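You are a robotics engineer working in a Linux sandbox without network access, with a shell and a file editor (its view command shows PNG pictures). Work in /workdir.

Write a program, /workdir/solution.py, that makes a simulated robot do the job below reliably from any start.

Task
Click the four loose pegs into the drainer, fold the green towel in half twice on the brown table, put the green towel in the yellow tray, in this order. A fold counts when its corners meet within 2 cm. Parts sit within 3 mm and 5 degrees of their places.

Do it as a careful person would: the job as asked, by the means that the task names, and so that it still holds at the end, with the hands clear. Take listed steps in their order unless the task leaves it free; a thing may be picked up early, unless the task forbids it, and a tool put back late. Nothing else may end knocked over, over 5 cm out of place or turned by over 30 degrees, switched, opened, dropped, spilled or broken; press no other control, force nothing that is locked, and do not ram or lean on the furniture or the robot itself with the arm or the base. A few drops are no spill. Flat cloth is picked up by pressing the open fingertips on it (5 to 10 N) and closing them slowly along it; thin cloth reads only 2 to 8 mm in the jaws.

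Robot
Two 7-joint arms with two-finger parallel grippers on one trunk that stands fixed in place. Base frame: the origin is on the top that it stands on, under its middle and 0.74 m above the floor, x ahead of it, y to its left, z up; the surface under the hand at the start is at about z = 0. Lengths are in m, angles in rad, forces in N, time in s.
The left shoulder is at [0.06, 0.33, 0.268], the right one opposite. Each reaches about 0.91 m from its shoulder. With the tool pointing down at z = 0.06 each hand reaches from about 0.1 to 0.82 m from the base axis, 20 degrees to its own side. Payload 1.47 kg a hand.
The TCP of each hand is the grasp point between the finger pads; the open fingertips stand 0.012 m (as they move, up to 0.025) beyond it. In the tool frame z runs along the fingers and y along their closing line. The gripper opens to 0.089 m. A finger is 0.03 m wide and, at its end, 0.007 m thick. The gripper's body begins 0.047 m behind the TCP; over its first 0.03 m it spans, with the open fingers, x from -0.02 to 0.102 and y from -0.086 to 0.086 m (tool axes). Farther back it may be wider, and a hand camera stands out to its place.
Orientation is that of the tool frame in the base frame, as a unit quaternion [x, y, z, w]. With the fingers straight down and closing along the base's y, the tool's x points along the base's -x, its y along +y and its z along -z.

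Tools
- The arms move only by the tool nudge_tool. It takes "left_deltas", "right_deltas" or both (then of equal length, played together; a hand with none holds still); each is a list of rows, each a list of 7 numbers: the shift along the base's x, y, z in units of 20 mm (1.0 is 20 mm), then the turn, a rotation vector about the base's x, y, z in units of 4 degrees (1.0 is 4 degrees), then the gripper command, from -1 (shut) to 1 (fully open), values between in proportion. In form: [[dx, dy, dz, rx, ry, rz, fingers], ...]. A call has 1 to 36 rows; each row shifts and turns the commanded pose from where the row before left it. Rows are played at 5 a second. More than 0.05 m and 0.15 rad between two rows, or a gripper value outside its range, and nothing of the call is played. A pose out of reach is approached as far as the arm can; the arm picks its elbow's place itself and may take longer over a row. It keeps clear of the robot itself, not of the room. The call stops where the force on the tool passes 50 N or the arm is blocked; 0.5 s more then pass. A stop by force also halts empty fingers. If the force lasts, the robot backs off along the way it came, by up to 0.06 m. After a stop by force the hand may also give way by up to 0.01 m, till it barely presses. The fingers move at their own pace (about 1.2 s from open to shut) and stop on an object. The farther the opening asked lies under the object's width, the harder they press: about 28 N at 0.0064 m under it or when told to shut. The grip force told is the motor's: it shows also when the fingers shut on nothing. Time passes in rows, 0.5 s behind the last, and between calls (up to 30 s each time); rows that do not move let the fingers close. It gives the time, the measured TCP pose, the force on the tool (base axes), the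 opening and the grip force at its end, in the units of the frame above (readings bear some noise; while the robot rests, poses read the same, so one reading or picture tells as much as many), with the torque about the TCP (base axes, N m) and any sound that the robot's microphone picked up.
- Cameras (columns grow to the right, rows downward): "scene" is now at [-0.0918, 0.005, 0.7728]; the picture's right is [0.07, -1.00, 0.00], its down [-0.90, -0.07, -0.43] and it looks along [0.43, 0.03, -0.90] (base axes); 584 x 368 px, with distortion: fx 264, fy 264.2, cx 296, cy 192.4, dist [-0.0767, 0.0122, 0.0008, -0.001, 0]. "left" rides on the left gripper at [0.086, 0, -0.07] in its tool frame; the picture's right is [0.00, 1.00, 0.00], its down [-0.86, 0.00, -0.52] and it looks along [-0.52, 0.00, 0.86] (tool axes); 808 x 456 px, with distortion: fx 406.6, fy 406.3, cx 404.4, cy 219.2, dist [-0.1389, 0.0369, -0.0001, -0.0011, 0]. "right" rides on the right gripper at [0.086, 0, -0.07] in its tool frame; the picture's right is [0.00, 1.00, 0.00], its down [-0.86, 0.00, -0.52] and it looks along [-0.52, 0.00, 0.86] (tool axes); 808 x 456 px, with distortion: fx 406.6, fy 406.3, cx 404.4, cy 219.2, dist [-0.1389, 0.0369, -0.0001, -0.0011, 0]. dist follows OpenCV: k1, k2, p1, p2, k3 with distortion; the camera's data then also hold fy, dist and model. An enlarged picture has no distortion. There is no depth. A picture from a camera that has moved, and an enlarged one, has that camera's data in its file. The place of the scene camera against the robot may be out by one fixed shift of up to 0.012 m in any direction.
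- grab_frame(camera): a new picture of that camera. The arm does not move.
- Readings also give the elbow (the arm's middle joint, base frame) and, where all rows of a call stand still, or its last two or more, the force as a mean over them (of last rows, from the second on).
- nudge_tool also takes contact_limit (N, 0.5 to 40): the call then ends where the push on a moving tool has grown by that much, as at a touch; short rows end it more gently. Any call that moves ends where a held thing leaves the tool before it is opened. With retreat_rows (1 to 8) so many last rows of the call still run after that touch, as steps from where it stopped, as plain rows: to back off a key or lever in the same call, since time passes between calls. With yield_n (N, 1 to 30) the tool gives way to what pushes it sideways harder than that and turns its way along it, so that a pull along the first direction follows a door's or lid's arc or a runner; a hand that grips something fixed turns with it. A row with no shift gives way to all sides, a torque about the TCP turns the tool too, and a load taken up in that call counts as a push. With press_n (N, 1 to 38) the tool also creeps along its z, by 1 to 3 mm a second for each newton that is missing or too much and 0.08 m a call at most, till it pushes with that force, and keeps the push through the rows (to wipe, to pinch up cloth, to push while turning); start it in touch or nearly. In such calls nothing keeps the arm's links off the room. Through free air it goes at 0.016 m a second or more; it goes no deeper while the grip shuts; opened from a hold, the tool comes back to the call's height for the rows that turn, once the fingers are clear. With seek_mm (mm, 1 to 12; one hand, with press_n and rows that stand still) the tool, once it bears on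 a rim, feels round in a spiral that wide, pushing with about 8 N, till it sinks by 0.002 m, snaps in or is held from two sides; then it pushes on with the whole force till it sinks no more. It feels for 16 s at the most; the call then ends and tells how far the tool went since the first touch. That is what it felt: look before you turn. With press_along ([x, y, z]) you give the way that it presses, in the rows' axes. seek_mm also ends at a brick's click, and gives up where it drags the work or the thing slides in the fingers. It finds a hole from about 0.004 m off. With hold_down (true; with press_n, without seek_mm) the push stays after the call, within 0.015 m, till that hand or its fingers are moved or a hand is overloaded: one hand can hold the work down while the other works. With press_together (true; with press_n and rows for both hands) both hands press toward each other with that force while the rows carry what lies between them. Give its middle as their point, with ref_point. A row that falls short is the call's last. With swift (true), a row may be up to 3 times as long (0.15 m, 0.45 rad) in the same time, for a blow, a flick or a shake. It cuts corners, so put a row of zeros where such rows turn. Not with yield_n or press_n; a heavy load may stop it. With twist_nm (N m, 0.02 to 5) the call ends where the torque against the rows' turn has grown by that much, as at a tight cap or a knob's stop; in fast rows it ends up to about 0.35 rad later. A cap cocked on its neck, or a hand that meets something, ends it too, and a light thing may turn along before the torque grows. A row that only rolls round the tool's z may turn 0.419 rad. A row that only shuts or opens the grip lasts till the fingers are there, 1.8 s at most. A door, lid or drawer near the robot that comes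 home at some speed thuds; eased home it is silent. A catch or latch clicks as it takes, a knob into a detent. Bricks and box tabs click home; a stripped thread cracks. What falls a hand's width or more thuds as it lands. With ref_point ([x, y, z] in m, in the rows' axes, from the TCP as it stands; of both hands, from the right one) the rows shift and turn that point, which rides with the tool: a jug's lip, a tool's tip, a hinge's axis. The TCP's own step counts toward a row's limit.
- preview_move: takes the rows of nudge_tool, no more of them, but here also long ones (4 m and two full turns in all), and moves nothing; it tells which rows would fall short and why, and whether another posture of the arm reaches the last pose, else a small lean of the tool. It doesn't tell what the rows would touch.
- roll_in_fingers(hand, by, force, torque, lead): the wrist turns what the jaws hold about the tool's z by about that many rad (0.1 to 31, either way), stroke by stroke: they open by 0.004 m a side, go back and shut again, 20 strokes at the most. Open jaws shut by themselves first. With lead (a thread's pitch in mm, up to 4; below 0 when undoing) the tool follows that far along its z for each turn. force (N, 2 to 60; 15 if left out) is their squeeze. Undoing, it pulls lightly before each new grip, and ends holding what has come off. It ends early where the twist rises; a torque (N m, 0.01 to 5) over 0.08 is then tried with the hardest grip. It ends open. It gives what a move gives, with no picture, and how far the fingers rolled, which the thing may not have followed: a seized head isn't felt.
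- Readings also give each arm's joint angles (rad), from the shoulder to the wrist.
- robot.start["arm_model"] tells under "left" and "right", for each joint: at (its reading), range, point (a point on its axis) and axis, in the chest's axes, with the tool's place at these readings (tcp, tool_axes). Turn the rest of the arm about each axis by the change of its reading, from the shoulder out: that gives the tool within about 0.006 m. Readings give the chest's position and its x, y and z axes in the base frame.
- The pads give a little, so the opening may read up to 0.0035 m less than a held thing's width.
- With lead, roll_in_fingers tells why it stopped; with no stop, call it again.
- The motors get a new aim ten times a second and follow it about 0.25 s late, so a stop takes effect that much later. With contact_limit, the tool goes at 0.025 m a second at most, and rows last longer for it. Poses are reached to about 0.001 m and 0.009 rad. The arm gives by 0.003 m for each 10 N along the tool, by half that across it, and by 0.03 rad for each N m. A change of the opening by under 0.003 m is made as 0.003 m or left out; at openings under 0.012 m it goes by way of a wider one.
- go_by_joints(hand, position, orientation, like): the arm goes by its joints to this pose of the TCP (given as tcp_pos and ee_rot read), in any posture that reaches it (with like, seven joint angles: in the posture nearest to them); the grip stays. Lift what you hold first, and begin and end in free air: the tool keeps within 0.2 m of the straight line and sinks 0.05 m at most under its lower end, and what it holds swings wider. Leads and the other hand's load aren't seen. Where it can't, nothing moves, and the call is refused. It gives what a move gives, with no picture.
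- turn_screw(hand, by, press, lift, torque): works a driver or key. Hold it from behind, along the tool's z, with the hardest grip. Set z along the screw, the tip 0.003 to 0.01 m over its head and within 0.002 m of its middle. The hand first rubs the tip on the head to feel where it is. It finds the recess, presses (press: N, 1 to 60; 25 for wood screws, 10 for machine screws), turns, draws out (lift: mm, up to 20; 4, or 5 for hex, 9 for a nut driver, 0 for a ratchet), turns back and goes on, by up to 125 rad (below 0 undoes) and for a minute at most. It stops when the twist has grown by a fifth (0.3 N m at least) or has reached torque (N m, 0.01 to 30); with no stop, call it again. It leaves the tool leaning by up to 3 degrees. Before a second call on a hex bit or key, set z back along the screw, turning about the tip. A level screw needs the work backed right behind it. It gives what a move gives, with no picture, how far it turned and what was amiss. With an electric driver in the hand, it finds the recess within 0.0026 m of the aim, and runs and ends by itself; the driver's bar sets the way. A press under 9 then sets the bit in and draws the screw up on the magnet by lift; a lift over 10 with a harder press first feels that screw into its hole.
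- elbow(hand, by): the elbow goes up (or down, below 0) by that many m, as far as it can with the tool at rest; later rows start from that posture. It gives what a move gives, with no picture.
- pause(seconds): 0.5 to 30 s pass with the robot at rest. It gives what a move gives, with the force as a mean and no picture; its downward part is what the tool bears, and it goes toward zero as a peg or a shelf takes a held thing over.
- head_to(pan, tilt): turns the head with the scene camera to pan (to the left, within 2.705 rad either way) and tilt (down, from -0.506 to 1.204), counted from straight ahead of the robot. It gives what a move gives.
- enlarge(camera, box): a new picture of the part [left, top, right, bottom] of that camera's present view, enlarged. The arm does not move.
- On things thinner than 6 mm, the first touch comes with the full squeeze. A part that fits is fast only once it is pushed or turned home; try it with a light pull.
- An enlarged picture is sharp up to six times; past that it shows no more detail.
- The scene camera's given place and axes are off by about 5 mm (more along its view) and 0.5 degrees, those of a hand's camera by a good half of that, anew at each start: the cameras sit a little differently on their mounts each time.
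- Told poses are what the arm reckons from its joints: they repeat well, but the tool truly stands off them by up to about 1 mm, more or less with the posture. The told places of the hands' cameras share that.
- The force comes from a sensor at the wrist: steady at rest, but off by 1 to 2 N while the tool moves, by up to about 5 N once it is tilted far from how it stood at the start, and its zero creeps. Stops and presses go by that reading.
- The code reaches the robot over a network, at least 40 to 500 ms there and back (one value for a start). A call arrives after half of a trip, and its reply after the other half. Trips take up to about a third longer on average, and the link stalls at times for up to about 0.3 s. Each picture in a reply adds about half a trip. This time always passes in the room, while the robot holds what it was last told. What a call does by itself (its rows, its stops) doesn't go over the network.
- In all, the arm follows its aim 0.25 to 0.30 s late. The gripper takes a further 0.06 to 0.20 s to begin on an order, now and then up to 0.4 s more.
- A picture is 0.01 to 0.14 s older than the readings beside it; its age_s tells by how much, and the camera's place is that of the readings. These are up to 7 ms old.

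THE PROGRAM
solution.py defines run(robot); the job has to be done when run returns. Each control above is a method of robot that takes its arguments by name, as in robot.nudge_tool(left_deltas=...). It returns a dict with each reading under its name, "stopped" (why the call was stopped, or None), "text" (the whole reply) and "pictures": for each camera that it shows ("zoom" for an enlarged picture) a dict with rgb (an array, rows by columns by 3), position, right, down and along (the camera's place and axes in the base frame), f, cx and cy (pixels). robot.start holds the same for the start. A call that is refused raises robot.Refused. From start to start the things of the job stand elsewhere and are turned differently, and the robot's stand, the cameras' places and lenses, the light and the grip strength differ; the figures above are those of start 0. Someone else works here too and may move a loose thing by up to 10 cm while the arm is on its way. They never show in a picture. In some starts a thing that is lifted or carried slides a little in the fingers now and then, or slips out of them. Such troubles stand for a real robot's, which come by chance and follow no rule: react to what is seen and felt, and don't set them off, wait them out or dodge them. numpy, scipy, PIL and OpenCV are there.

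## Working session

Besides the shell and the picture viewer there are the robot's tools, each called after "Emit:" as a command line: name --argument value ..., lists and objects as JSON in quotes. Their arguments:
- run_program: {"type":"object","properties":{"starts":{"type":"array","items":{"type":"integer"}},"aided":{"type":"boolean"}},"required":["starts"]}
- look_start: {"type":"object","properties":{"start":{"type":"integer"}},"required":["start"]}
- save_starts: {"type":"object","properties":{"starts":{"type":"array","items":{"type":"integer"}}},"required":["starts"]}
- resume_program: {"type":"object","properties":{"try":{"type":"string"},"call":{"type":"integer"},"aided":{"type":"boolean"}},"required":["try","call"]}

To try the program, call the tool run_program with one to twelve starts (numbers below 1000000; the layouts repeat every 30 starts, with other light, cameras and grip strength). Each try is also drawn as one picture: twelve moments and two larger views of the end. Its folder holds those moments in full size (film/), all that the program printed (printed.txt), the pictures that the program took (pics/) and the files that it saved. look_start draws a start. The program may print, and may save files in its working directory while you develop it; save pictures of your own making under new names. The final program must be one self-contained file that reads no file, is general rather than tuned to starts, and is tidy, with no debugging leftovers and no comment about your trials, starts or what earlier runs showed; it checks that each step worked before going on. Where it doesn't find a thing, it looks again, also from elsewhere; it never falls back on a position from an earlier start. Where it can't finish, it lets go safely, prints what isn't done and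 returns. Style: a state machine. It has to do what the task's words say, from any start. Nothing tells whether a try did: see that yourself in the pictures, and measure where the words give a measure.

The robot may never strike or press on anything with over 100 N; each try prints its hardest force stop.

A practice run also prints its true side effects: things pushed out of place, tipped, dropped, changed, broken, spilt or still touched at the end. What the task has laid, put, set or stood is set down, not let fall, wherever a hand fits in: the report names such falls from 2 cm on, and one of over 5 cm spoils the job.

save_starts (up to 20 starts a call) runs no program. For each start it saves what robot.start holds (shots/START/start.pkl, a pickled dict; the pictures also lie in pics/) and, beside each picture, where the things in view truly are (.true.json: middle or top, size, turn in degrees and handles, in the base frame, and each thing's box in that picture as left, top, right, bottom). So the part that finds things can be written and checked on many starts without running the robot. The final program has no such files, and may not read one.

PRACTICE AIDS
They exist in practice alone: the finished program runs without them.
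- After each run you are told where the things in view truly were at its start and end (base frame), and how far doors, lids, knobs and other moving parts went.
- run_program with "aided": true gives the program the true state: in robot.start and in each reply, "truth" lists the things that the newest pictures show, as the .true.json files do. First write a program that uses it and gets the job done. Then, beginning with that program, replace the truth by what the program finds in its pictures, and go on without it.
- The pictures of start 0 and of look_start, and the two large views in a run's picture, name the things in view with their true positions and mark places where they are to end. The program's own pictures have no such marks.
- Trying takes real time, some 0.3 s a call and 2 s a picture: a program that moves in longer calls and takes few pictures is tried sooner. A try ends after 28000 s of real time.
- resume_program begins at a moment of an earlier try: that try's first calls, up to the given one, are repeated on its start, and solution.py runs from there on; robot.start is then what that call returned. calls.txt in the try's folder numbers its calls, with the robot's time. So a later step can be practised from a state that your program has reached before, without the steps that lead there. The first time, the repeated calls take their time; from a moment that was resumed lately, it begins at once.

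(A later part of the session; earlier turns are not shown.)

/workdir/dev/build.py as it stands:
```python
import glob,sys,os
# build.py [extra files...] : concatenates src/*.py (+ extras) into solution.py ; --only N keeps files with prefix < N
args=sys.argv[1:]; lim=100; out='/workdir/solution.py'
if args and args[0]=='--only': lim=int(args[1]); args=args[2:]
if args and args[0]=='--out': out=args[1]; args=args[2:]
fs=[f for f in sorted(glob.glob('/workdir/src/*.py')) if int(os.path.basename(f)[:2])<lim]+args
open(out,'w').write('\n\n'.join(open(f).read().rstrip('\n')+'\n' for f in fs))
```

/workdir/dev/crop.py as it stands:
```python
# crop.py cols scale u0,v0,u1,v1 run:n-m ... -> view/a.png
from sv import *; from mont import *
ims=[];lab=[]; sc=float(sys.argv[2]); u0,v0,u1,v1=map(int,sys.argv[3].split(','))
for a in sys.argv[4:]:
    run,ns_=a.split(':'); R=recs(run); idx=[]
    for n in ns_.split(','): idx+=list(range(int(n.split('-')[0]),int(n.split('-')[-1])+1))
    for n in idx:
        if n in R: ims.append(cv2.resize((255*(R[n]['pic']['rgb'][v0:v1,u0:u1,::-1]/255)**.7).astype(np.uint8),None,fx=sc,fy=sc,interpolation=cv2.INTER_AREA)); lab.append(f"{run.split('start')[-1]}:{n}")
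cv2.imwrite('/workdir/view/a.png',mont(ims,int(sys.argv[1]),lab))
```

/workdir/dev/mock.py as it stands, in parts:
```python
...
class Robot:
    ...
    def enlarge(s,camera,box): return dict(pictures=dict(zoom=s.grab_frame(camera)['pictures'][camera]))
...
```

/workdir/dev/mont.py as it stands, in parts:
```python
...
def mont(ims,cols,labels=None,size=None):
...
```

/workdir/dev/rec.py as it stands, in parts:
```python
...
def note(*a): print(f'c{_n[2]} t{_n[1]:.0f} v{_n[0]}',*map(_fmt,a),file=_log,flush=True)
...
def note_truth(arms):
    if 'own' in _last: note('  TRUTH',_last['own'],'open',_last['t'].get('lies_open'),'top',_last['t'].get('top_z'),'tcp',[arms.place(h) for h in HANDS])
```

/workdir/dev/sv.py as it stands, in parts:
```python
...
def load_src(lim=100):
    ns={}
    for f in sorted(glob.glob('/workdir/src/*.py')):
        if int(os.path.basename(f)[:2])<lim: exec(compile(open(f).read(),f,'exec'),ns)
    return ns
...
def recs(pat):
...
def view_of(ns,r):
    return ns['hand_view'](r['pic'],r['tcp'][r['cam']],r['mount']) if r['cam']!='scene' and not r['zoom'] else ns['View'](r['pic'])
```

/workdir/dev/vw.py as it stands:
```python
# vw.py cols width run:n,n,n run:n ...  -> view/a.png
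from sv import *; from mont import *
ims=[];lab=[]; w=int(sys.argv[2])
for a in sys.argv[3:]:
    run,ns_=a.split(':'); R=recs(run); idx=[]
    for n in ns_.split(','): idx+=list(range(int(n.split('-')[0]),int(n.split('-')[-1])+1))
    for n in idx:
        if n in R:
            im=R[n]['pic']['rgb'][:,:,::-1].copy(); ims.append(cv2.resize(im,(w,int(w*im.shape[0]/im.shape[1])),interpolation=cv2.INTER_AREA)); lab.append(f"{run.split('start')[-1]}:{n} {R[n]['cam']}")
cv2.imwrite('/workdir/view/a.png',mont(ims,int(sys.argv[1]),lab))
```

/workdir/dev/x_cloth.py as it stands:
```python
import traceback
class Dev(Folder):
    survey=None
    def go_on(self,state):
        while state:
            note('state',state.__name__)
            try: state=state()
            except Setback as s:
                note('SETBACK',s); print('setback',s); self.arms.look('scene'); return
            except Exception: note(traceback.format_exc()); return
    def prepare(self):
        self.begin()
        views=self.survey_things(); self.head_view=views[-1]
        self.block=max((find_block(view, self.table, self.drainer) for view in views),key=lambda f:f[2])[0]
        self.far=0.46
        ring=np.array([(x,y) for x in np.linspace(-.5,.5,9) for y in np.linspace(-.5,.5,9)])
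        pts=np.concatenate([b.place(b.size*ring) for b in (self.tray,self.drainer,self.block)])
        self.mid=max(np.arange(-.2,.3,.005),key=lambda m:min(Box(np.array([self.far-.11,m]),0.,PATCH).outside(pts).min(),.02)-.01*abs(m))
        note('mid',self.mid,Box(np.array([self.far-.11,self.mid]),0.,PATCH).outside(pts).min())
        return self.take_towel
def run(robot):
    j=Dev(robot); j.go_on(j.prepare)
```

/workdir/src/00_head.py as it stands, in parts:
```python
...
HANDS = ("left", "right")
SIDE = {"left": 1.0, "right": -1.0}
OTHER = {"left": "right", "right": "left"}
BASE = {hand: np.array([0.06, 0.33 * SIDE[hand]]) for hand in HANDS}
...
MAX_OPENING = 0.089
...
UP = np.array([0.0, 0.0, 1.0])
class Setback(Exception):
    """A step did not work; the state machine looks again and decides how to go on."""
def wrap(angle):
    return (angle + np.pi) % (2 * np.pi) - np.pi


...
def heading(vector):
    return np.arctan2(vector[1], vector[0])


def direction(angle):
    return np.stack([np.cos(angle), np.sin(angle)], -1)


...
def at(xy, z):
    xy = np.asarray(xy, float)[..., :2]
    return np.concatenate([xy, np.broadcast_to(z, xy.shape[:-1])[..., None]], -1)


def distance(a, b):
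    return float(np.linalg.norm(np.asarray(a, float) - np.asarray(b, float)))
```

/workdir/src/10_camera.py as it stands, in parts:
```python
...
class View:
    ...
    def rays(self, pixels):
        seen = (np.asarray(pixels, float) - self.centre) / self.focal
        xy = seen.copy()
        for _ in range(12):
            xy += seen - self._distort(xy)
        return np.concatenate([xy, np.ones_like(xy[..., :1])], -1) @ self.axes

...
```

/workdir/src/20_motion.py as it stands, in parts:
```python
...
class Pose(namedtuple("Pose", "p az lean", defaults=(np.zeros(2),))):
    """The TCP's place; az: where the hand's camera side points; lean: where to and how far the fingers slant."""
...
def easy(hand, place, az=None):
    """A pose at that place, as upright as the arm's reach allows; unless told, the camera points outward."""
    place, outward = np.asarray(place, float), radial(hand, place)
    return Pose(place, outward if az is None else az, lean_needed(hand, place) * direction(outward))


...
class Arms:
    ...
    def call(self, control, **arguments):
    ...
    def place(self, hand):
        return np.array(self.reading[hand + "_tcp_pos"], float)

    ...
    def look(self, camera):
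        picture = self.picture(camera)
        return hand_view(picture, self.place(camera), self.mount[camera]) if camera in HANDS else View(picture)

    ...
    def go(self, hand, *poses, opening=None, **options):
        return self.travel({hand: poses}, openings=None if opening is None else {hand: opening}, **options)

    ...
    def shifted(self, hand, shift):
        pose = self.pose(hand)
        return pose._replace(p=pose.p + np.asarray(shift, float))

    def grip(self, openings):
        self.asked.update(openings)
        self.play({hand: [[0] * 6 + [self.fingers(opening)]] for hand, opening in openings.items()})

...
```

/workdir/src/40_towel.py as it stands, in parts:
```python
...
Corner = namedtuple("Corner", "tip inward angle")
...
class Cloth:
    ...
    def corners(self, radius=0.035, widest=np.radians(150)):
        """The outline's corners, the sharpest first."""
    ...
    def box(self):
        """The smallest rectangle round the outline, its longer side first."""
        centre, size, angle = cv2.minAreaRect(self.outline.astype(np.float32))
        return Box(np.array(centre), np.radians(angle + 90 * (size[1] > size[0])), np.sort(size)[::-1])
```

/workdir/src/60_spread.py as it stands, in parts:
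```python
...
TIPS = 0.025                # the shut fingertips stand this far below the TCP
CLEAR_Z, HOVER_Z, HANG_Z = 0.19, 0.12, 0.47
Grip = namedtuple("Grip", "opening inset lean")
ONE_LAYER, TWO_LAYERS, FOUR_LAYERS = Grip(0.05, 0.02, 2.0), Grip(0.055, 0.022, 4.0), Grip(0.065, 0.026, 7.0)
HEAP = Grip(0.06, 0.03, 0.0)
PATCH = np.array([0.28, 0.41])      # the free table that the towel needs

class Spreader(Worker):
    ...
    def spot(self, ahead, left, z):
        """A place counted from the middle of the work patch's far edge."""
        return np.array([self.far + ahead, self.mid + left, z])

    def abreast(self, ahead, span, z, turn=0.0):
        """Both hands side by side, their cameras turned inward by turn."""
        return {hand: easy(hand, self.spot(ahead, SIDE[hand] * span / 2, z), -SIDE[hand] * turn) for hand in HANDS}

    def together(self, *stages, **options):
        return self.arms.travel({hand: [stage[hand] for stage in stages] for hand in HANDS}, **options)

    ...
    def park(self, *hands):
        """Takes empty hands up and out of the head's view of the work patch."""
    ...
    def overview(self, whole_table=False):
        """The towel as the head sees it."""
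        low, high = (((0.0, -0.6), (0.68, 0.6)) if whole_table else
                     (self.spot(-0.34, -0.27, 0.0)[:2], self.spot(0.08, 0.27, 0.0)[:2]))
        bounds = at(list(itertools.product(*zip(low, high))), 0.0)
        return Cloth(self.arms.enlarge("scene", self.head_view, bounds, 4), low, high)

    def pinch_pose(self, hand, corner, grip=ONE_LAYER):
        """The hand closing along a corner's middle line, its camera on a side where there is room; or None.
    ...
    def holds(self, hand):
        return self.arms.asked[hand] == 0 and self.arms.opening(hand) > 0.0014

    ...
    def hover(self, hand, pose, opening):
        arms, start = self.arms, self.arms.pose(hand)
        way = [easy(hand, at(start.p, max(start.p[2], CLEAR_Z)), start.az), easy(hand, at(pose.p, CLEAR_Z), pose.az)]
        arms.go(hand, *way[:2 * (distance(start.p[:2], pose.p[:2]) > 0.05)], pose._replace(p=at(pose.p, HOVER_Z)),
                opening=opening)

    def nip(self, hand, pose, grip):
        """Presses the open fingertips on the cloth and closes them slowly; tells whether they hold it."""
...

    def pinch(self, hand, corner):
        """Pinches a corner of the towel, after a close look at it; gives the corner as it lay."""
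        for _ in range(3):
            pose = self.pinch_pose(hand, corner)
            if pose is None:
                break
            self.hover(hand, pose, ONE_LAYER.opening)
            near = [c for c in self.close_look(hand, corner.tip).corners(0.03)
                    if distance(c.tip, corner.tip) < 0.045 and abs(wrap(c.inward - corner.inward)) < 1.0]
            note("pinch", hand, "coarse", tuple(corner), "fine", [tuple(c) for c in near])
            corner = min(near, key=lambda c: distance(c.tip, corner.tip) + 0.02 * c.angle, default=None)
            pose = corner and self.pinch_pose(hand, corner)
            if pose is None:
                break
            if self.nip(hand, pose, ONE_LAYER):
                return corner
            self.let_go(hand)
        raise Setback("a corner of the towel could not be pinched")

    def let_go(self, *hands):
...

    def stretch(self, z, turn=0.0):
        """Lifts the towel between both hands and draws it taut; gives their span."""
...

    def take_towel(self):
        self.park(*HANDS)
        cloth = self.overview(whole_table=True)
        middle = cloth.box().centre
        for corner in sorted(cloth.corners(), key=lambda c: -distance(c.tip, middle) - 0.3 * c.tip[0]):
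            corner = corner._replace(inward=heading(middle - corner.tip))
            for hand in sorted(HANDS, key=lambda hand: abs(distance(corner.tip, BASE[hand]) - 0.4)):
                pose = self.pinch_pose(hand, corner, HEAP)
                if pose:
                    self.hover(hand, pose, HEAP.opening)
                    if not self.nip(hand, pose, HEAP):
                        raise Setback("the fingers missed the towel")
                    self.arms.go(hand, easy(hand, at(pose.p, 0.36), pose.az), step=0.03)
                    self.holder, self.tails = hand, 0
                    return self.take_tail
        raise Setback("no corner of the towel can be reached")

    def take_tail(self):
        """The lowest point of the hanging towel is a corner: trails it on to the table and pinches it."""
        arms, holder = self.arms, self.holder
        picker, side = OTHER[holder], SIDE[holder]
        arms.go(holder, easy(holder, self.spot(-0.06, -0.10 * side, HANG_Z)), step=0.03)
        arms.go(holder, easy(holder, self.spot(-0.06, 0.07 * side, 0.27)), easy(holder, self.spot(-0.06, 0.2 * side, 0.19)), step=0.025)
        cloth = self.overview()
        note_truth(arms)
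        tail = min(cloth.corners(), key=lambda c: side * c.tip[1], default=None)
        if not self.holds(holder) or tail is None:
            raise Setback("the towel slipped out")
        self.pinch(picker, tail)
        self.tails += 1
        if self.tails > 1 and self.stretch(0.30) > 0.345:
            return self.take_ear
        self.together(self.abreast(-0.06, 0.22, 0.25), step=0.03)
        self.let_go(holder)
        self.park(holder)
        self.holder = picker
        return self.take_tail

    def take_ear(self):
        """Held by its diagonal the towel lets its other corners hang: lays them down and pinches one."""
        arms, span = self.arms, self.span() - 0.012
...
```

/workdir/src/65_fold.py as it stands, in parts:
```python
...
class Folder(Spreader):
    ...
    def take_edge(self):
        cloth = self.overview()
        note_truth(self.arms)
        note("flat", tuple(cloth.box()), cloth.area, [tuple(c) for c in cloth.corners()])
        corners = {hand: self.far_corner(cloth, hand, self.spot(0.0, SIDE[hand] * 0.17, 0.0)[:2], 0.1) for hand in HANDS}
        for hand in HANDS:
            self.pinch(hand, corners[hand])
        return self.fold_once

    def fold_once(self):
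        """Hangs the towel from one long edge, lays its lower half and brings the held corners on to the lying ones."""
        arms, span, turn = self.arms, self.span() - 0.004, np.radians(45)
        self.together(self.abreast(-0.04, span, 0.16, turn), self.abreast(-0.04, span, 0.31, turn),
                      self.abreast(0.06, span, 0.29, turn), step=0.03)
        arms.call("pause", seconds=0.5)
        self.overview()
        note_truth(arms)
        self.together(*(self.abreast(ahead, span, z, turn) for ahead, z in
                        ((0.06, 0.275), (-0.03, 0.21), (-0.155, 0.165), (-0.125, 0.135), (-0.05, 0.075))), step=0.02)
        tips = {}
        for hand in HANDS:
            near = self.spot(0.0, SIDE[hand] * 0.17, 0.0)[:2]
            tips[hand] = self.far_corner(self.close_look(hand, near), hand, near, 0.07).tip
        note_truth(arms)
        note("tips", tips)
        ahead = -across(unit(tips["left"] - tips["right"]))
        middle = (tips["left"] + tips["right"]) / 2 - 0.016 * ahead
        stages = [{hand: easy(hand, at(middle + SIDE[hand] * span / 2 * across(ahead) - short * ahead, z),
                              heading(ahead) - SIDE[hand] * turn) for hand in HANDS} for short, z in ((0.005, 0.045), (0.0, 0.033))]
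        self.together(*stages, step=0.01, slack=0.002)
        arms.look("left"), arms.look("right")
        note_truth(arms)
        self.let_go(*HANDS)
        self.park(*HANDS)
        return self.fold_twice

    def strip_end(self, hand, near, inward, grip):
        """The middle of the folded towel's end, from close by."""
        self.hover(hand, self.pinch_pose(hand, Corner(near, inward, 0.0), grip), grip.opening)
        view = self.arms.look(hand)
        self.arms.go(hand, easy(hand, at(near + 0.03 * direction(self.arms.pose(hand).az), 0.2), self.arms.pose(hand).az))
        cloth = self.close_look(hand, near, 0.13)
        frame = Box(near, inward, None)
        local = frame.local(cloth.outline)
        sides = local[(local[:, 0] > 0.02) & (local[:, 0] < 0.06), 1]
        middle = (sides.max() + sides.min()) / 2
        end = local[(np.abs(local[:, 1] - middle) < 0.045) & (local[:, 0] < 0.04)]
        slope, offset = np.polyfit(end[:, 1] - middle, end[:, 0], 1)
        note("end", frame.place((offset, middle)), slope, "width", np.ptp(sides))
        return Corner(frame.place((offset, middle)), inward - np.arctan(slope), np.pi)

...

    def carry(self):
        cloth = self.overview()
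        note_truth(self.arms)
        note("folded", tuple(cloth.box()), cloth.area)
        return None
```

```bash
cd /workdir
python - <<'EOF'
p='/workdir/src/60_spread.py'; s=open(p).read()
s=s.replace("PATCH = np.array([0.28, 0.41])","TOWEL = np.array([0.37, 0.26])\nPATCH = np.array([0.28, 0.44])")
s=s.replace("CLEAR_Z, HOVER_Z, HANG_Z = 0.19, 0.12, 0.47","CLEAR_Z, HOVER_Z, HANG_Z = 0.19, 0.12, 0.475")
s=s.replace("HEAP = Grip(0.06, 0.03, 0.0)","HEAP = Grip(0.06, 0.028, 3.0)")
s=s.replace('''    def pinch(self, hand, corner):
        """Pinches a corner of the towel, after a close look at it; gives the corner as it lay."""
        for _ in range(3):
            pose = self.pinch_pose(hand, corner)
            if pose is None:
                break
            self.hover(hand, pose, ONE_LAYER.opening)
''','''    def pinch(self, hand, corner, grip=ONE_LAYER):
        """Pinches a corner of the towel, after a close look at it; gives the corner as it lay."""
        for _ in range(3):
            pose = self.pinch_pose(hand, corner, grip)
            if pose is None:
                break
            self.hover(hand, pose, grip.opening)
''').replace('''            pose = corner and self.pinch_pose(hand, corner)
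''','''            pose = corner and self.pinch_pose(hand, corner, grip)
''').replace("if self.nip(hand, pose, ONE_LAYER):","if self.nip(hand, pose, grip):")
a=s.index("    def take_towel")
s=s[:a]+'''    def take_towel(self):
        self.park(*HANDS)
        cloth = self.overview(whole_table=True)
        middle = cloth.box().centre
        for corner in sorted(cloth.corners(), key=lambda c: -distance(c.tip, middle) - 0.3 * c.tip[0]):
            for hand in sorted(HANDS, key=lambda hand: abs(distance(corner.tip, BASE[hand]) - 0.4)):
                if self.pinch_pose(hand, corner, HEAP):
                    self.pinch(hand, corner, HEAP)
                    pose = self.arms.pose(hand)
                    self.arms.go(hand, easy(hand, at(pose.p, 0.38), pose.az), step=0.03)
                    self.holder, self.tails = hand, 0
                    return self.take_tail
        raise Setback("no corner of the towel can be reached")

    def take_tail(self):
        """The lowest point of the hanging towel is a corner: trails it on to the table and pinches it."""
        arms, holder = self.arms, self.holder
        picker, side = OTHER[holder], SIDE[holder]
        start = self.spot(-0.06, -0.17 * side, 0.0)
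        start[1] = side * max(side * start[1], -0.27)
        arms.go(holder, easy(holder, at(start, HANG_Z)), step=0.03)
        arms.go(holder, *(easy(holder, start + (0.0, run * side, z)) for run, z in ((0.27, 0.33), (0.40, 0.21))), step=0.03)
        cloth = self.overview()
        note_truth(arms)
        tail = min(cloth.corners(), key=lambda c: side * c.tip[1] + 0.03 * c.angle, default=None)
        if not self.holds(holder) or tail is None:
            raise Setback("the towel slipped out")
        self.pinch(picker, tail)
        self.tails += 1
        if self.tails > 1 and self.stretch(0.30) > 0.36:
            return self.take_ear
        return self.hand_over(picker)

    def hand_over(self, keeper):
        if self.tails > 5:
            raise Setback("the towel does not open")
        self.together(self.abreast(-0.06, 0.22, 0.25), step=0.03)
        self.let_go(OTHER[keeper])
        self.park(OTHER[keeper])
        self.holder = keeper
        return self.take_tail

    def take_ear(self):
        """Held by its diagonal the towel lets its other corners hang: lays them down and pinches one."""
        arms, span = self.arms, self.span() - 0.012
        self.together(self.abreast(0.07, span, 0.26), step=0.03)
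        self.together(self.abreast(-0.08, span, 0.19), self.abreast(-0.17, span, 0.10), step=0.025)
        cloth = self.overview()
        note_truth(arms)
        ears = [c for c in cloth.corners() if abs(wrap(c.inward - np.pi)) < 0.9 and abs(c.tip[1] - self.mid) < 0.13]
        note("ears", [tuple(c) for c in ears])
        if not ears:
            raise Setback("no corner of the towel lies free")
        ear = max(ears, key=lambda c: c.tip[0] - 0.03 * c.angle)
        picker = "left" if ear.tip[1] > self.mid else "right"
        self.let_go(picker)
        self.pinch(picker, ear)
        return self.lay_flat if self.stretch(0.33, np.radians(45)) > 0.265 else self.hand_over(picker)

    def lay_flat(self):
        arms, span, turn = self.arms, self.span() - 0.008, np.radians(45)
        self.together(self.abreast(0.10, span, 0.285, turn), step=0.03)
        self.together(self.abreast(-0.02, span, 0.225, turn), self.abreast(-0.16, span, 0.125, turn), step=0.025)
        self.together(self.abreast(-0.17, span, 0.06, turn), step=0.02)
        self.let_go(*HANDS)
        self.park(*HANDS)
        return self.take_edge
'''
open(p,'w').write(s)
p='/workdir/src/65_fold.py'; s=open(p).read()
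s=s.replace('''self.abreast(0.06, span, 0.29, turn), step=0.03)
        arms.call("pause", seconds=0.5)
        self.overview()
        note_truth(arms)
        self.together(*(self.abreast(ahead, span, z, turn) for ahead, z in
                        ((0.06, 0.275), (-0.03, 0.21), (-0.155, 0.165), (-0.125, 0.135), (-0.05, 0.075))), step=0.02)
''','''self.abreast(0.10, span, 0.28, turn), step=0.03)
        self.together(*(self.abreast(ahead, span, z, turn) for ahead, z in
                        ((0.0, 0.225), (-0.13, 0.165), (-0.12, 0.135), (-0.095, 0.11))), step=0.02)
''').replace("SIDE[hand] * 0.17, 0.0)[:2]","SIDE[hand] * TOWEL[0] / 2, 0.0)[:2]")
s=s.replace("((0.005, 0.045), (0.0, 0.033))","((0.02, 0.06), (0.003, 0.042), (0.0, 0.033))")
s=s.replace('''        self.hover(hand, self.pinch_pose(hand, Corner(near, inward, 0.0), grip), grip.opening)
        view = self.arms.look(hand)
        self.arms.go(hand, easy(hand, at(near + 0.03 * direction(self.arms.pose(hand).az), 0.2), self.arms.pose(hand).az))
''','''        pose = self.pinch_pose(hand, Corner(near, inward, 0.0), grip)
        if pose is None:
            raise Setback("the folded towel cannot be reached")
        self.arms.go(hand, easy(hand, at(near + 0.015 * direction(pose.az), 0.2), pose.az), opening=MAX_OPENING)
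''')
a=s.index("    def carry")
s=s[:a]+'''    def carry(self):
        arms, hand = self.arms, self.holder
        cloth = self.overview()
        packet = cloth.box()
        note_truth(arms)
        note("folded", tuple(packet), cloth.area)
        along = direction(packet.yaw) * np.sign(direction(packet.yaw)[1]) * SIDE[hand]
        end = self.strip_end(hand, packet.centre + packet.size[0] / 2 * along, heading(-along), FOUR_LAYERS)
        pose = self.pinch_pose(hand, end, FOUR_LAYERS)
        if not self.nip(hand, pose, FOUR_LAYERS):
            raise Setback("the fingers missed the folded towel")
        arms.go(hand, *(Pose(at(pose.p[:2] + run * direction(end.inward), z), pose.az) for run, z in
                        ((0.01, 0.09), (0.06, 0.17), (0.09, 0.26))), step=0.02)
        self.overview()
        note_truth(arms)
        ways = [[easy(hand, at(self.tray.centre + run * direction(yaw), z), yaw + np.pi + pose.az - end.inward)
                 for run, z in ((-0.11, 0.26), (-0.11, 0.205), (-0.04, 0.165), (0.045, 0.085), (0.068, 0.042))]
                for yaw in (self.tray.yaw, self.tray.yaw + np.pi)]
        way = max(ways, key=lambda way: min(distance(pose.p[:2], BASE[hand]) for pose in way))
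        arms.go(hand, way[0], step=0.02)
        arms.go(hand, *way[1:], step=0.015)
        arms.look("scene")
        note_truth(arms)
        self.let_go(hand)
        self.park(hand)
        arms.enlarge("scene", self.head_view, at(self.tray.place([(.15, .12), (-.15, .12), (.15, -.12), (-.15, -.12)]), 0.0), 4)
        note_truth(arms)
        return None
'''
open(p,'w').write(s)
p='/workdir/dev/x_cloth.py'; s=open(p).read()
s=s.replace("note('SETBACK',s); print('setback',s); self.arms.look('scene'); return\n","""note('SETBACK',s); self.arms.look('scene'); note_truth(self.arms); self.n+=1
                if self.n>1 or state.__name__ in('carry','fold_twice'): return
                self.arms.go('left',self.arms.shifted('left',UP*.01)); self.let_go(*HANDS); state=self.take_towel
""").replace("    survey=None\n","    survey=None; n=0\n")
s=s.replace("self.far=0.46","self.far=0.50")
open(p,'w').write(s)
EOF
python dev/build.py dev/rec.py dev/x_cloth.py && python dev/mock.py 5 | tail -4; cat > dev/lg.sh <<'EOF'
#!/bin/bash
# lg.sh RUN [grep-pattern to keep]
for d in /workdir/runs/$1_start*; do echo "== ${d##*/}"; grep -v "state\| mid \| pinch " $d/log.txt | grep -E "${2:-.}" | sed 's/ tcp .*//; s/0\.\([0-9]\)/.\1/g' | cut -c1-${3:-170}; done
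EOF
chmod +x dev/lg.sh
```

```text
c17 t0 v8 state take_towel
c21 t0 v10 pinch right coarse ([0.354,-0.0045] 2.74 1.821) fine ()
c21 t0 v10 SETBACK a corner of the towel could not be pinched
```

Emit:
run_program --starts '[5,13,20,26]' --aided true

```text
start 5: the program ran to its end; ended at 35 s after 22 calls; force stops 0; side effects: none; picture: runs/024_start5/film.png
truly, at the start (base frame, m): drainer peg middle [0.024, 0.204, 0.061], turned -99.0 degrees; drainer peg middle [0.073, 0.196, 0.061], turned -99.0 degrees; drainer peg middle [0.015, 0.155, 0.061], turned -99.0 degrees; drainer peg middle [0.065, 0.147, 0.061], turned -99.0 degrees; green towel middle [0.206, 0.015, 0.023], its own corners [[0.101, 0.026, 0.001], [0.182, -0.026, 0.001], [0.337, 0.004, 0.001], [0.233, -0.034, 0.02]], 20% lying open; brown table top [0.285, 0.02, 0.0], turned 90.0 degrees; yellow tray top [0.292, -0.316, 0.004], turned 80.0 degrees; glassware drainer middle [0.225, 0.305, 0.064], turned -90.0 degrees
truly, at the end (base frame, m): drainer peg middle [0.024, 0.204, 0.061], turned -99.0 degrees; drainer peg middle [0.073, 0.196, 0.061], turned -99.0 degrees; drainer peg middle [0.015, 0.155, 0.061], turned -99.0 degrees; drainer peg middle [0.065, 0.147, 0.061], turned -99.0 degrees; green towel middle [0.206, 0.015, 0.023], its own corners [[0.101, 0.026, 0.001], [0.182, -0.026, 0.001], [0.337, 0.004, 0.001], [0.233, -0.034, 0.02]], 20% lying open; brown table top [0.285, 0.02, 0.0], turned 90.0 degrees; yellow tray top [0.292, -0.316, 0.004], turned 80.0 degrees; yellow tray middle [0.292, -0.316, 0.011], turned -100.0 degrees; glassware drainer middle [0.225, 0.305, 0.064], turned -90.0 degrees; peg block middle [0.044, 0.175, 0.01], turned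 -99.0 degrees

start 13: the program ran to its end; ended at 114 s after 57 calls; force stops 2, the hardest at 50 N; side effects: none; picture: runs/024_start13/film.png
truly, at the start (base frame, m): drainer peg middle [0.007, 0.182, 0.061], turned -99.0 degrees; drainer peg middle [0.057, 0.174, 0.061], turned -99.0 degrees; drainer peg middle [-0.001, 0.132, 0.061], turned -99.0 degrees; drainer peg middle [0.048, 0.124, 0.061], turned -99.0 degrees; green towel middle [0.22, -0.077, 0.025], its own corners [[0.113, -0.133, 0.001], [0.209, -0.131, 0.001], [0.339, -0.073, 0.001], [0.244, -0.117, 0.02]], 19% lying open; brown table top [0.285, -0.08, 0.0], turned 90.0 degrees; yellow tray top [0.273, -0.448, 0.004], turned 80.0 degrees; glassware drainer middle [0.225, 0.205, 0.064], turned -90.0 degrees; yellow tray middle [0.273, -0.448, 0.011], turned -100.0 degrees
truly, at the end (base frame, m): drainer peg middle [0.007, 0.182, 0.061], turned -99.0 degrees; drainer peg middle [0.057, 0.174, 0.061], turned -99.0 degrees; drainer peg middle [-0.001, 0.132, 0.061], turned -99.0 degrees; drainer peg middle [0.048, 0.124, 0.061], turned -99.0 degrees; green towel middle [0.545, -0.102, 0.01], its own corners [[0.572, 0.111, 0.026], [0.566, -0.033, 0.001], [0.545, -0.32, 0.005], [0.509, -0.17, 0.001]], 34% lying open; brown table top [0.285, -0.08, 0.0], turned 90.0 degrees; yellow tray top [0.273, -0.448, 0.004], turned 80.0 degrees; yellow tray middle [0.273, -0.448, 0.011], turned -100.0 degrees; glassware drainer middle [0.225, 0.205, 0.064], turned -90.0 degrees

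start 20: the program ran to its end; ended at 111 s after 50 calls; force stops 2, the hardest at 54 N; side effects: none; picture: runs/024_start20/film.png
truly, at the start (base frame, m): drainer peg middle [0.034, 0.163, 0.061], turned -79.0 degrees; drainer peg middle [0.083, 0.172, 0.061], turned -79.0 degrees; drainer peg middle [0.043, 0.113, 0.061], turned -79.0 degrees; drainer peg middle [0.092, 0.123, 0.061], turned -79.0 degrees; green towel middle [0.223, 0.011, 0.02], its own corners [[0.119, -0.006, 0.001], [0.211, -0.045, 0.001], [0.344, -0.012, 0.001], [0.256, -0.032, 0.036]], 20% lying open; brown table top [0.285, -0.08, 0.0], turned 90.0 degrees; yellow tray top [0.301, -0.403, 0.004], turned 105.0 degrees; glassware drainer middle [0.225, 0.205, 0.064], turned -90.0 degrees; yellow tray middle [0.301, -0.403, 0.011], turned -75.0 degrees; peg block middle [0.063, 0.143, 0.01], turned -79.0 degrees
truly, at the end (base frame, m): drainer peg middle [0.034, 0.163, 0.061], turned -79.0 degrees; drainer peg middle [0.083, 0.172, 0.061], turned -79.0 degrees; drainer peg middle [0.043, 0.113, 0.061], turned -79.0 degrees; drainer peg middle [0.092, 0.123, 0.061], turned -79.0 degrees; green towel middle [0.583, -0.105, 0.008], its own corners [[0.637, 0.116, 0.018], [0.573, -0.04, 0.001], [0.544, -0.31, 0.001], [0.566, -0.201, 0.001]], 40% lying open; brown table top [0.285, -0.08, 0.0], turned 90.0 degrees; yellow tray top [0.301, -0.403, 0.004], turned 105.0 degrees; yellow tray middle [0.301, -0.403, 0.011], turned -75.0 degrees; glassware drainer middle [0.225, 0.205, 0.064], turned -90.0 degrees

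start 26: the program ran to its end; ended at 114 s after 49 calls; force stops 2, the hardest at 50 N; side effects: none; picture: runs/024_start26/film.png
truly, at the start (base frame, m): drainer peg middle [0.015, 0.191, 0.061], turned -101.0 degrees; drainer peg middle [0.065, 0.181, 0.061], turned -101.0 degrees; drainer peg middle [0.006, 0.141, 0.061], turned -101.0 degrees; drainer peg middle [0.055, 0.132, 0.061], turned -101.0 degrees; green towel middle [0.171, -0.011, 0.019], its own corners [[0.068, -0.027, 0.001], [0.154, -0.065, 0.001], [0.292, -0.036, 0.001], [0.202, -0.048, 0.033]], 20% lying open; brown table top [0.285, -0.08, 0.0], turned 90.0 degrees; yellow tray top [0.28, -0.387, 0.004], turned 67.0 degrees; glassware drainer middle [0.225, 0.205, 0.064], turned -90.0 degrees; yellow tray middle [0.28, -0.387, 0.011], turned -113.0 degrees
truly, at the end (base frame, m): drainer peg middle [0.015, 0.191, 0.061], turned -101.0 degrees; drainer peg middle [0.065, 0.181, 0.061], turned -101.0 degrees; drainer peg middle [0.006, 0.141, 0.061], turned -101.0 degrees; drainer peg middle [0.055, 0.132, 0.061], turned -101.0 degrees; green towel middle [0.565, -0.055, 0.008], its own corners [[0.578, -0.287, 0.001], [0.529, -0.108, 0.001], [0.601, 0.165, 0.002], [0.633, 0.016, 0.001]], 34% lying open; brown table top [0.285, -0.08, 0.0], turned 90.0 degrees; yellow tray top [0.28, -0.387, 0.004], turned 67.0 degrees; yellow tray middle [0.28, -0.387, 0.011], turned -113.0 degrees; glassware drainer middle [0.225, 0.205, 0.064], turned -90.0 degrees
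```

```bash
cd /workdir; dev/lg.sh 024
```

```text
== 024_start13
c17 t30 v7 pinched right touch .023 [.3157,-.0705,.0279] w .0055
c22 t40 v8   TRUTH [[.344,-.147,.001],[.358,-.289,.001],[.457,-.327,.186],[.427,-.281,.184]] open .2 top .216
c27 t52 v9 pinched left touch .0249 [.3641,-.1669,.0256] w .0009
c34 t67 v10 pinched left touch .0234 [.365,-.1647,.0256] w .0029
c41 t85 v11   TRUTH [[.448,.131,.192],[.443,.115,.006],[.499,-.178,.002],[.349,-.062,.001]] open .36 top .203
c46 t98 v12 pinched right touch .0254 [.4986,-.1484,.0293] w .0044
c49 t104 v12 stretch .3918 ([.3,-1.7,-.4] [.3,1.6,-.2]) (.0029 .0033)
c50 t106 v12 stopped stopped in row 5 (right hand): the force on the tool passed its limit at 50 N (the readings are from after the stop); the commanded pose is now the m
c50 t106 v12 SETBACK stopped in row 5 (right hand): the force on the tool passed its limit at 50 N (the readings are from after the stop); the commanded pose is now the m
c51 t106 v13   TRUTH [[.554,.095,.249],[.521,-.028,.045],[.539,-.29,.242],[.507,-.198,.112]] open .24 top .269
c56 t114 v14 stopped stopped in row 7 (left hand): the force on the tool passed its limit at 50 N (the readings are from after the stop); the commanded pose is now the me
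c56 t114 v14 SETBACK stopped in row 7 (left hand): the force on the tool passed its limit at 50 N (the readings are from after the stop); the commanded pose is now the me
c57 t114 v15   TRUTH [[.572,.111,.026],[.566,-.033,.001],[.545,-.32,.005],[.509,-.17,.001]] open .34 top .039
== 024_start20
c17 t30 v7 pinched right touch .0241 [.3247,.0093,.0278] w .0048
c22 t41 v8   TRUTH [[.351,-.063,.001],[.376,-.147,.001],[.439,-.296,.175],[.361,-.294,.198]] open .25 top .205
c27 t58 v9 pinched left touch .0238 [.3681,-.0809,.0257] w .0036
c34 t77 v10   TRUTH [[.442,.169,.191],[.415,.16,.004],[.54,-.114,.022],[.414,.007,.001]] open .36 top .202
c39 t94 v11 pinched right touch .0242 [.52,-.1179,.0266] w .0064
c42 t101 v11 stretch .398 ([.1,-.6,.3] [-.1,1.3,-.3]) (.0031 .0031)
c43 t103 v11 stopped stopped in row 5 (right hand): the force on the tool passed its limit at 54 N (the readings are from after the stop); the commanded pose is now the m
c43 t103 v11 SETBACK stopped in row 5 (right hand): the force on the tool passed its limit at 54 N (the readings are from after the stop); the commanded pose is now the m
c44 t103 v12   TRUTH [[.565,.132,.242],[.56,-.003,.047],[.551,-.255,.256],[.566,-.141,.058]] open .16 top .26
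c49 t111 v13 stopped stopped in row 7 (left hand): the force on the tool passed its limit at 50 N (the readings are from after the stop); the commanded pose is now the me
c49 t111 v13 SETBACK stopped in row 7 (left hand): the force on the tool passed its limit at 50 N (the readings are from after the stop); the commanded pose is now the me
c50 t111 v14   TRUTH [[.637,.116,.018],[.573,-.04,.001],[.544,-.31,.001],[.566,-.201,.001]] open .4 top .033
== 024_start26
c17 t36 v7 pinched left touch .0243 [.2683,-.0083,.0289] w .0067
c21 t46 v8   TRUTH [[.392,-.041,.002],[.41,.12,.001],[.471,.154,.211],[.44,.159,.141]] open .22 top .211
c26 t63 v9 pinched right touch .0236 [.3826,-.0209,.0256] w .0032
c33 t79 v10   TRUTH [[.442,-.296,.191],[.424,-.27,.001],[.514,.039,.01],[.528,-.062,.001]] open .35 top .202
c38 t95 v11 pinched left touch .0245 [.4958,.0261,.0269] w .0041
c41 t102 v11 stretch .4214 ([-.2,-1.7,0.] [0.,1.5,-.2]) (.0032 .0035)
c42 t104 v11 stopped stopped in row 5 (right hand): the force on the tool passed its limit at 50 N (the readings are from after the stop); the commanded pose is now the m
c42 t104 v11 SETBACK stopped in row 5 (right hand): the force on the tool passed its limit at 50 N (the readings are from after the stop); the commanded pose is now the m
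c43 t104 v12   TRUTH [[.544,-.271,.251],[.544,-.126,.06],[.551,.141,.257],[.605,.04,.205]] open .22 top .262
c48 t113 v13 stopped stopped in row 8 (left hand): the force on the tool passed its limit at 50 N (the readings are from after the stop); the commanded pose is now the me
c48 t113 v13 SETBACK stopped in row 8 (left hand): the force on the tool passed its limit at 50 N (the readings are from after the stop); the commanded pose is now the me
c49 t113 v14   TRUTH [[.578,-.287,.001],[.529,-.108,.001],[.601,.165,.002],[.633,.016,.001]] open .34 top .031
== 024_start5
c14 t24 v7 SETBACK a corner of the towel could not be pinched
c15 t24 v8   TRUTH [[.101,.026,.001],[.182,-.026,.001],[.337,.004,.001],[.233,-.034,.02]] open .2 top .07
c21 t34 v10 SETBACK a corner of the towel could not be pinched
c22 t34 v11   TRUTH [[.101,.026,.001],[.182,-.026,.001],[.337,.004,.001],[.233,-.034,.02]] open .2 top .07
```

```bash
cd /workdir/dev && python - <<'EOF'
from sv import *; from mont import *
ims=[]
for r,n in (('024_start13',13),('024_start26',12),('024_start20',13),('024_start5',7)):
    R=recs(r); ims.append(cv2.resize(R[n]['pic']['rgb'][:,:,::-1],(760,470))); print(r,R[n]['tcp'])
cv2.imwrite('/workdir/view/a.png',mont(ims,2))
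EOF
ls ../runs/024_start13/film; grep " pinch " ../runs/024_start5/log.txt
```

```text
024_start13 {'left': array([0.5452, 0.096 , 0.2651]), 'right': array([ 0.542 , -0.2855,  0.2677])}
024_start26 {'left': array([0.5431, 0.1413, 0.2663]), 'right': array([ 0.5418, -0.2704,  0.2696])}
024_start20 {'left': array([0.3599, 0.2692, 0.2596]), 'right': array([ 0.36  , -0.3894,  0.2601])}
024_start5 {'left': array([0.3284, 0.0018, 0.1201]), 'right': array([ 0.3597, -0.3098,  0.2603])}
00_0s.png
01_13s.png
02_19s.png
03_30s.png
04_44s.png
05_57s.png
06_67s.png
07_78s.png
08_91s.png
09_104s.png
10_114s.png
11_114s.png
c14 t24 v7 pinch left coarse ([0.354,0.0135] -2.705 1.788) fine ()
c21 t34 v10 pinch left coarse ([0.354,0.0135] -2.704 1.784) fine ()
```

View /workdir/view/a.png

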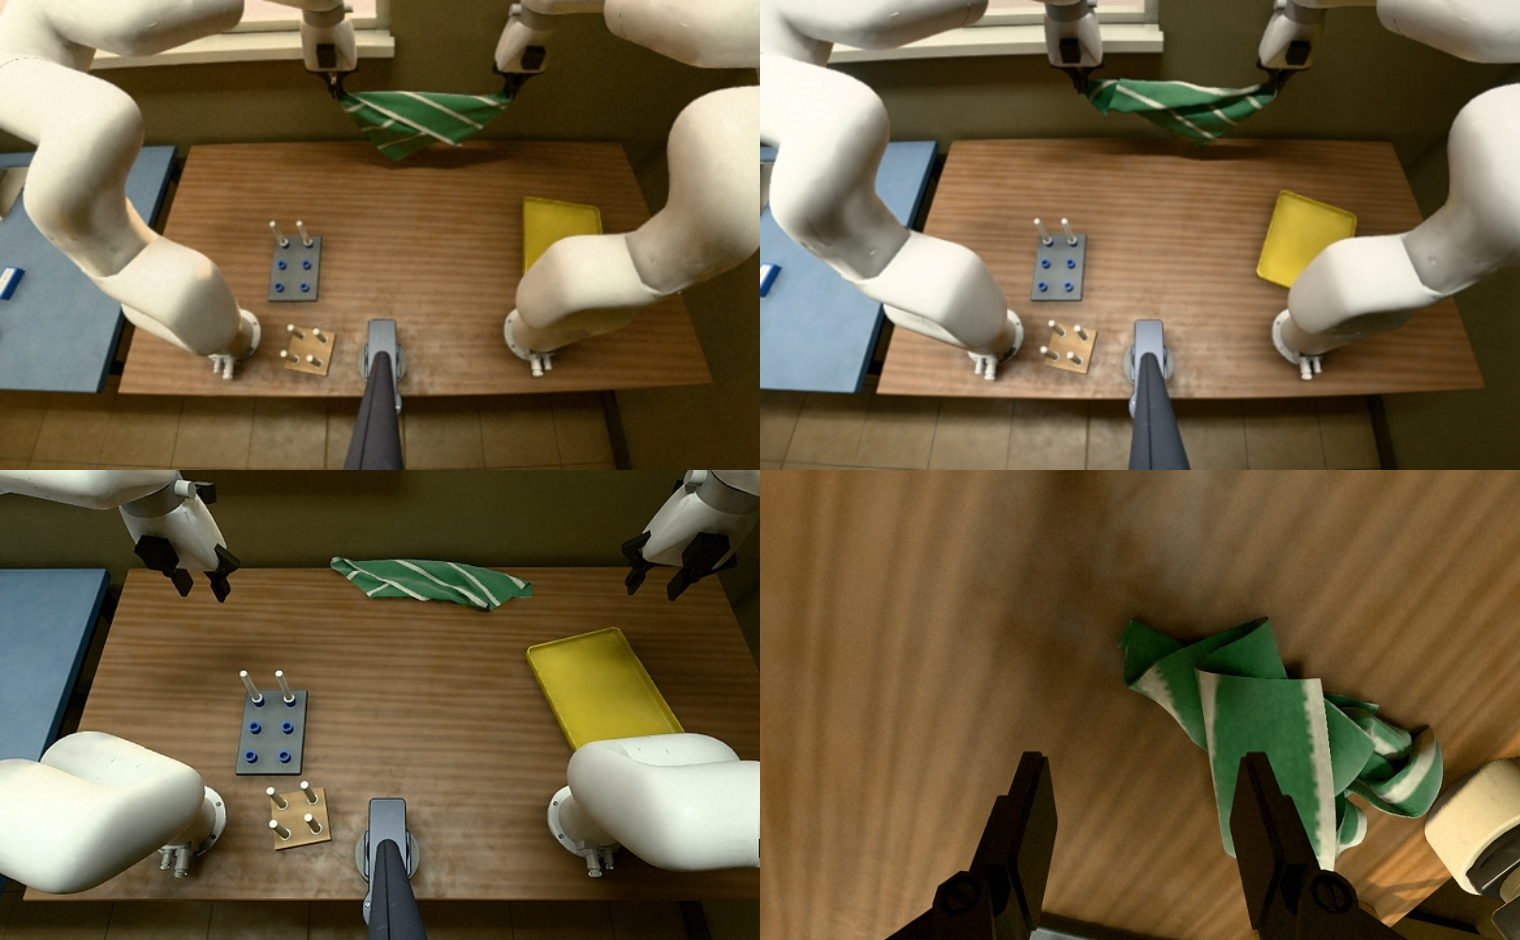

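```bash
cd /workdir; cd dev && python - <<'EOF'
from sv import *
import numpy as np
ns=load_src(); R=recs('024_start13'); v=view_of(ns,R[13]); k=584/760
for name,px in (('sill front lower',(230,62)),('sill front upper',(230,48)),('wall/table',(400,144))):
    r=v.rays(np.array(px)*k); print(name,[(x,round(v.position[2]+r[2]*(x-v.position[0])/r[0],3)) for x in (.55,.58,.6,.63,.65)])
EOF
python vw.py 4 440 024_start13:8,9,11,12 024_start20:8-11 024_start26:8-11
```

```text
sill front lower [(0.55, np.float64(0.327)), (0.58, np.float64(0.306)), (0.6, np.float64(0.293)), (0.63, np.float64(0.272)), (0.65, np.float64(0.258))]
sill front upper [(0.55, np.float64(0.358)), (0.58, np.float64(0.338)), (0.6, np.float64(0.325)), (0.63, np.float64(0.306)), (0.65, np.float64(0.293))]
wall/table [(0.55, np.float64(0.083)), (0.58, np.float64(0.051)), (0.6, np.float64(0.03)), (0.63, np.float64(-0.003)), (0.65, np.float64(-0.024))]
```

View /workdir/view/a.png

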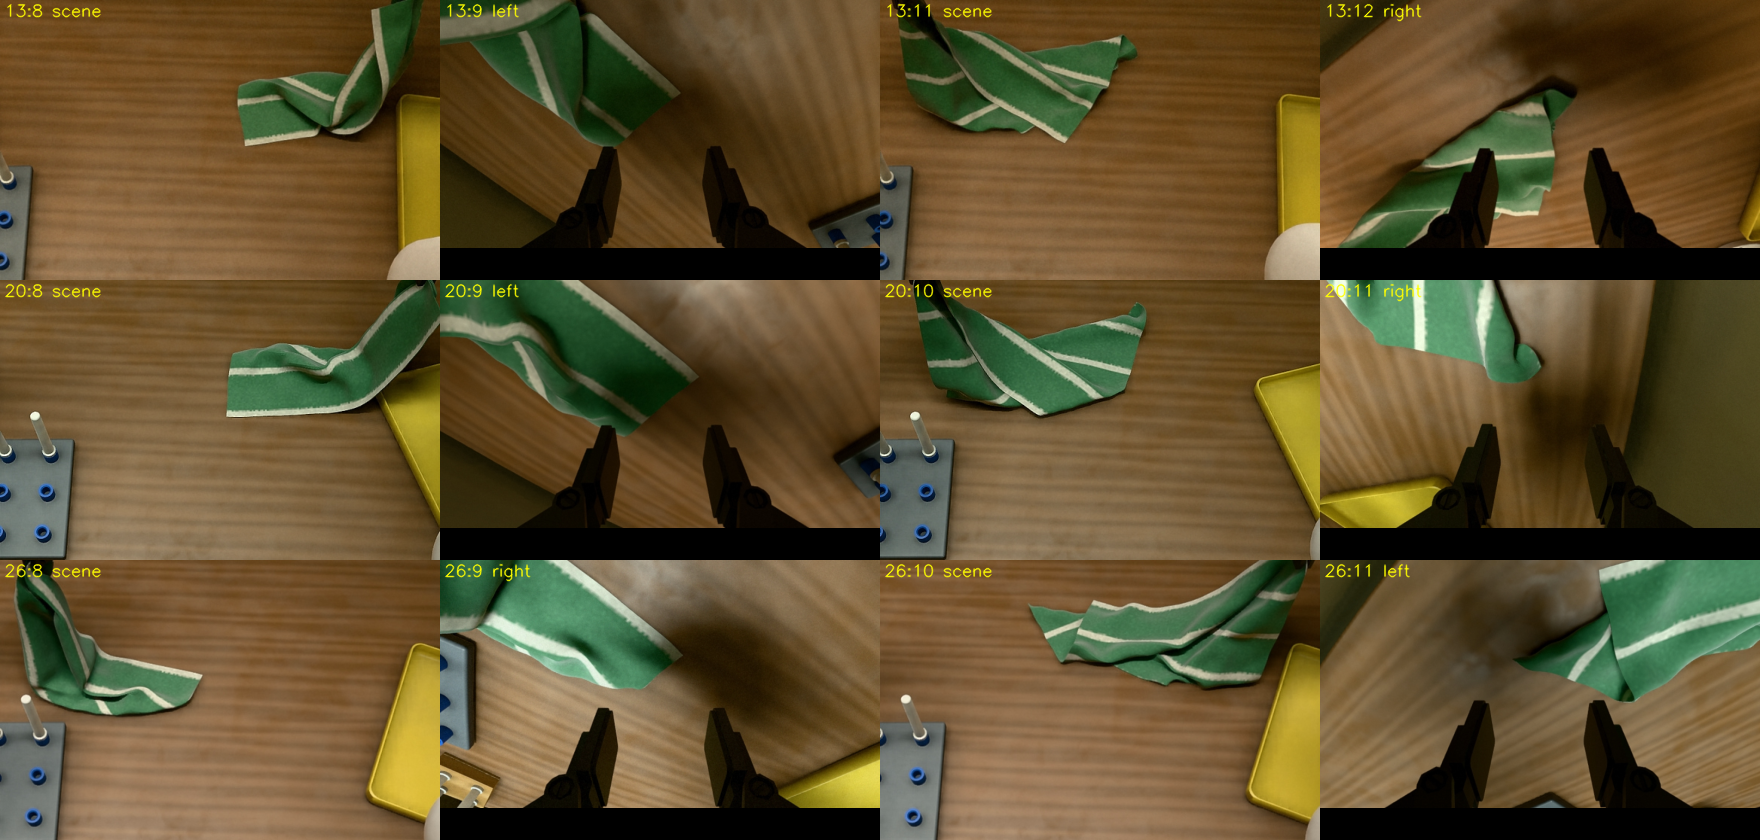

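```bash
cd /workdir/dev && python crop.py 4 1.6 300,80,560,280 024_start13:7,12 024_start20:7,11 024_start26:7,11 024_start5:7 023_start5:10,12,16,18,19
```

```text
(no output)
```

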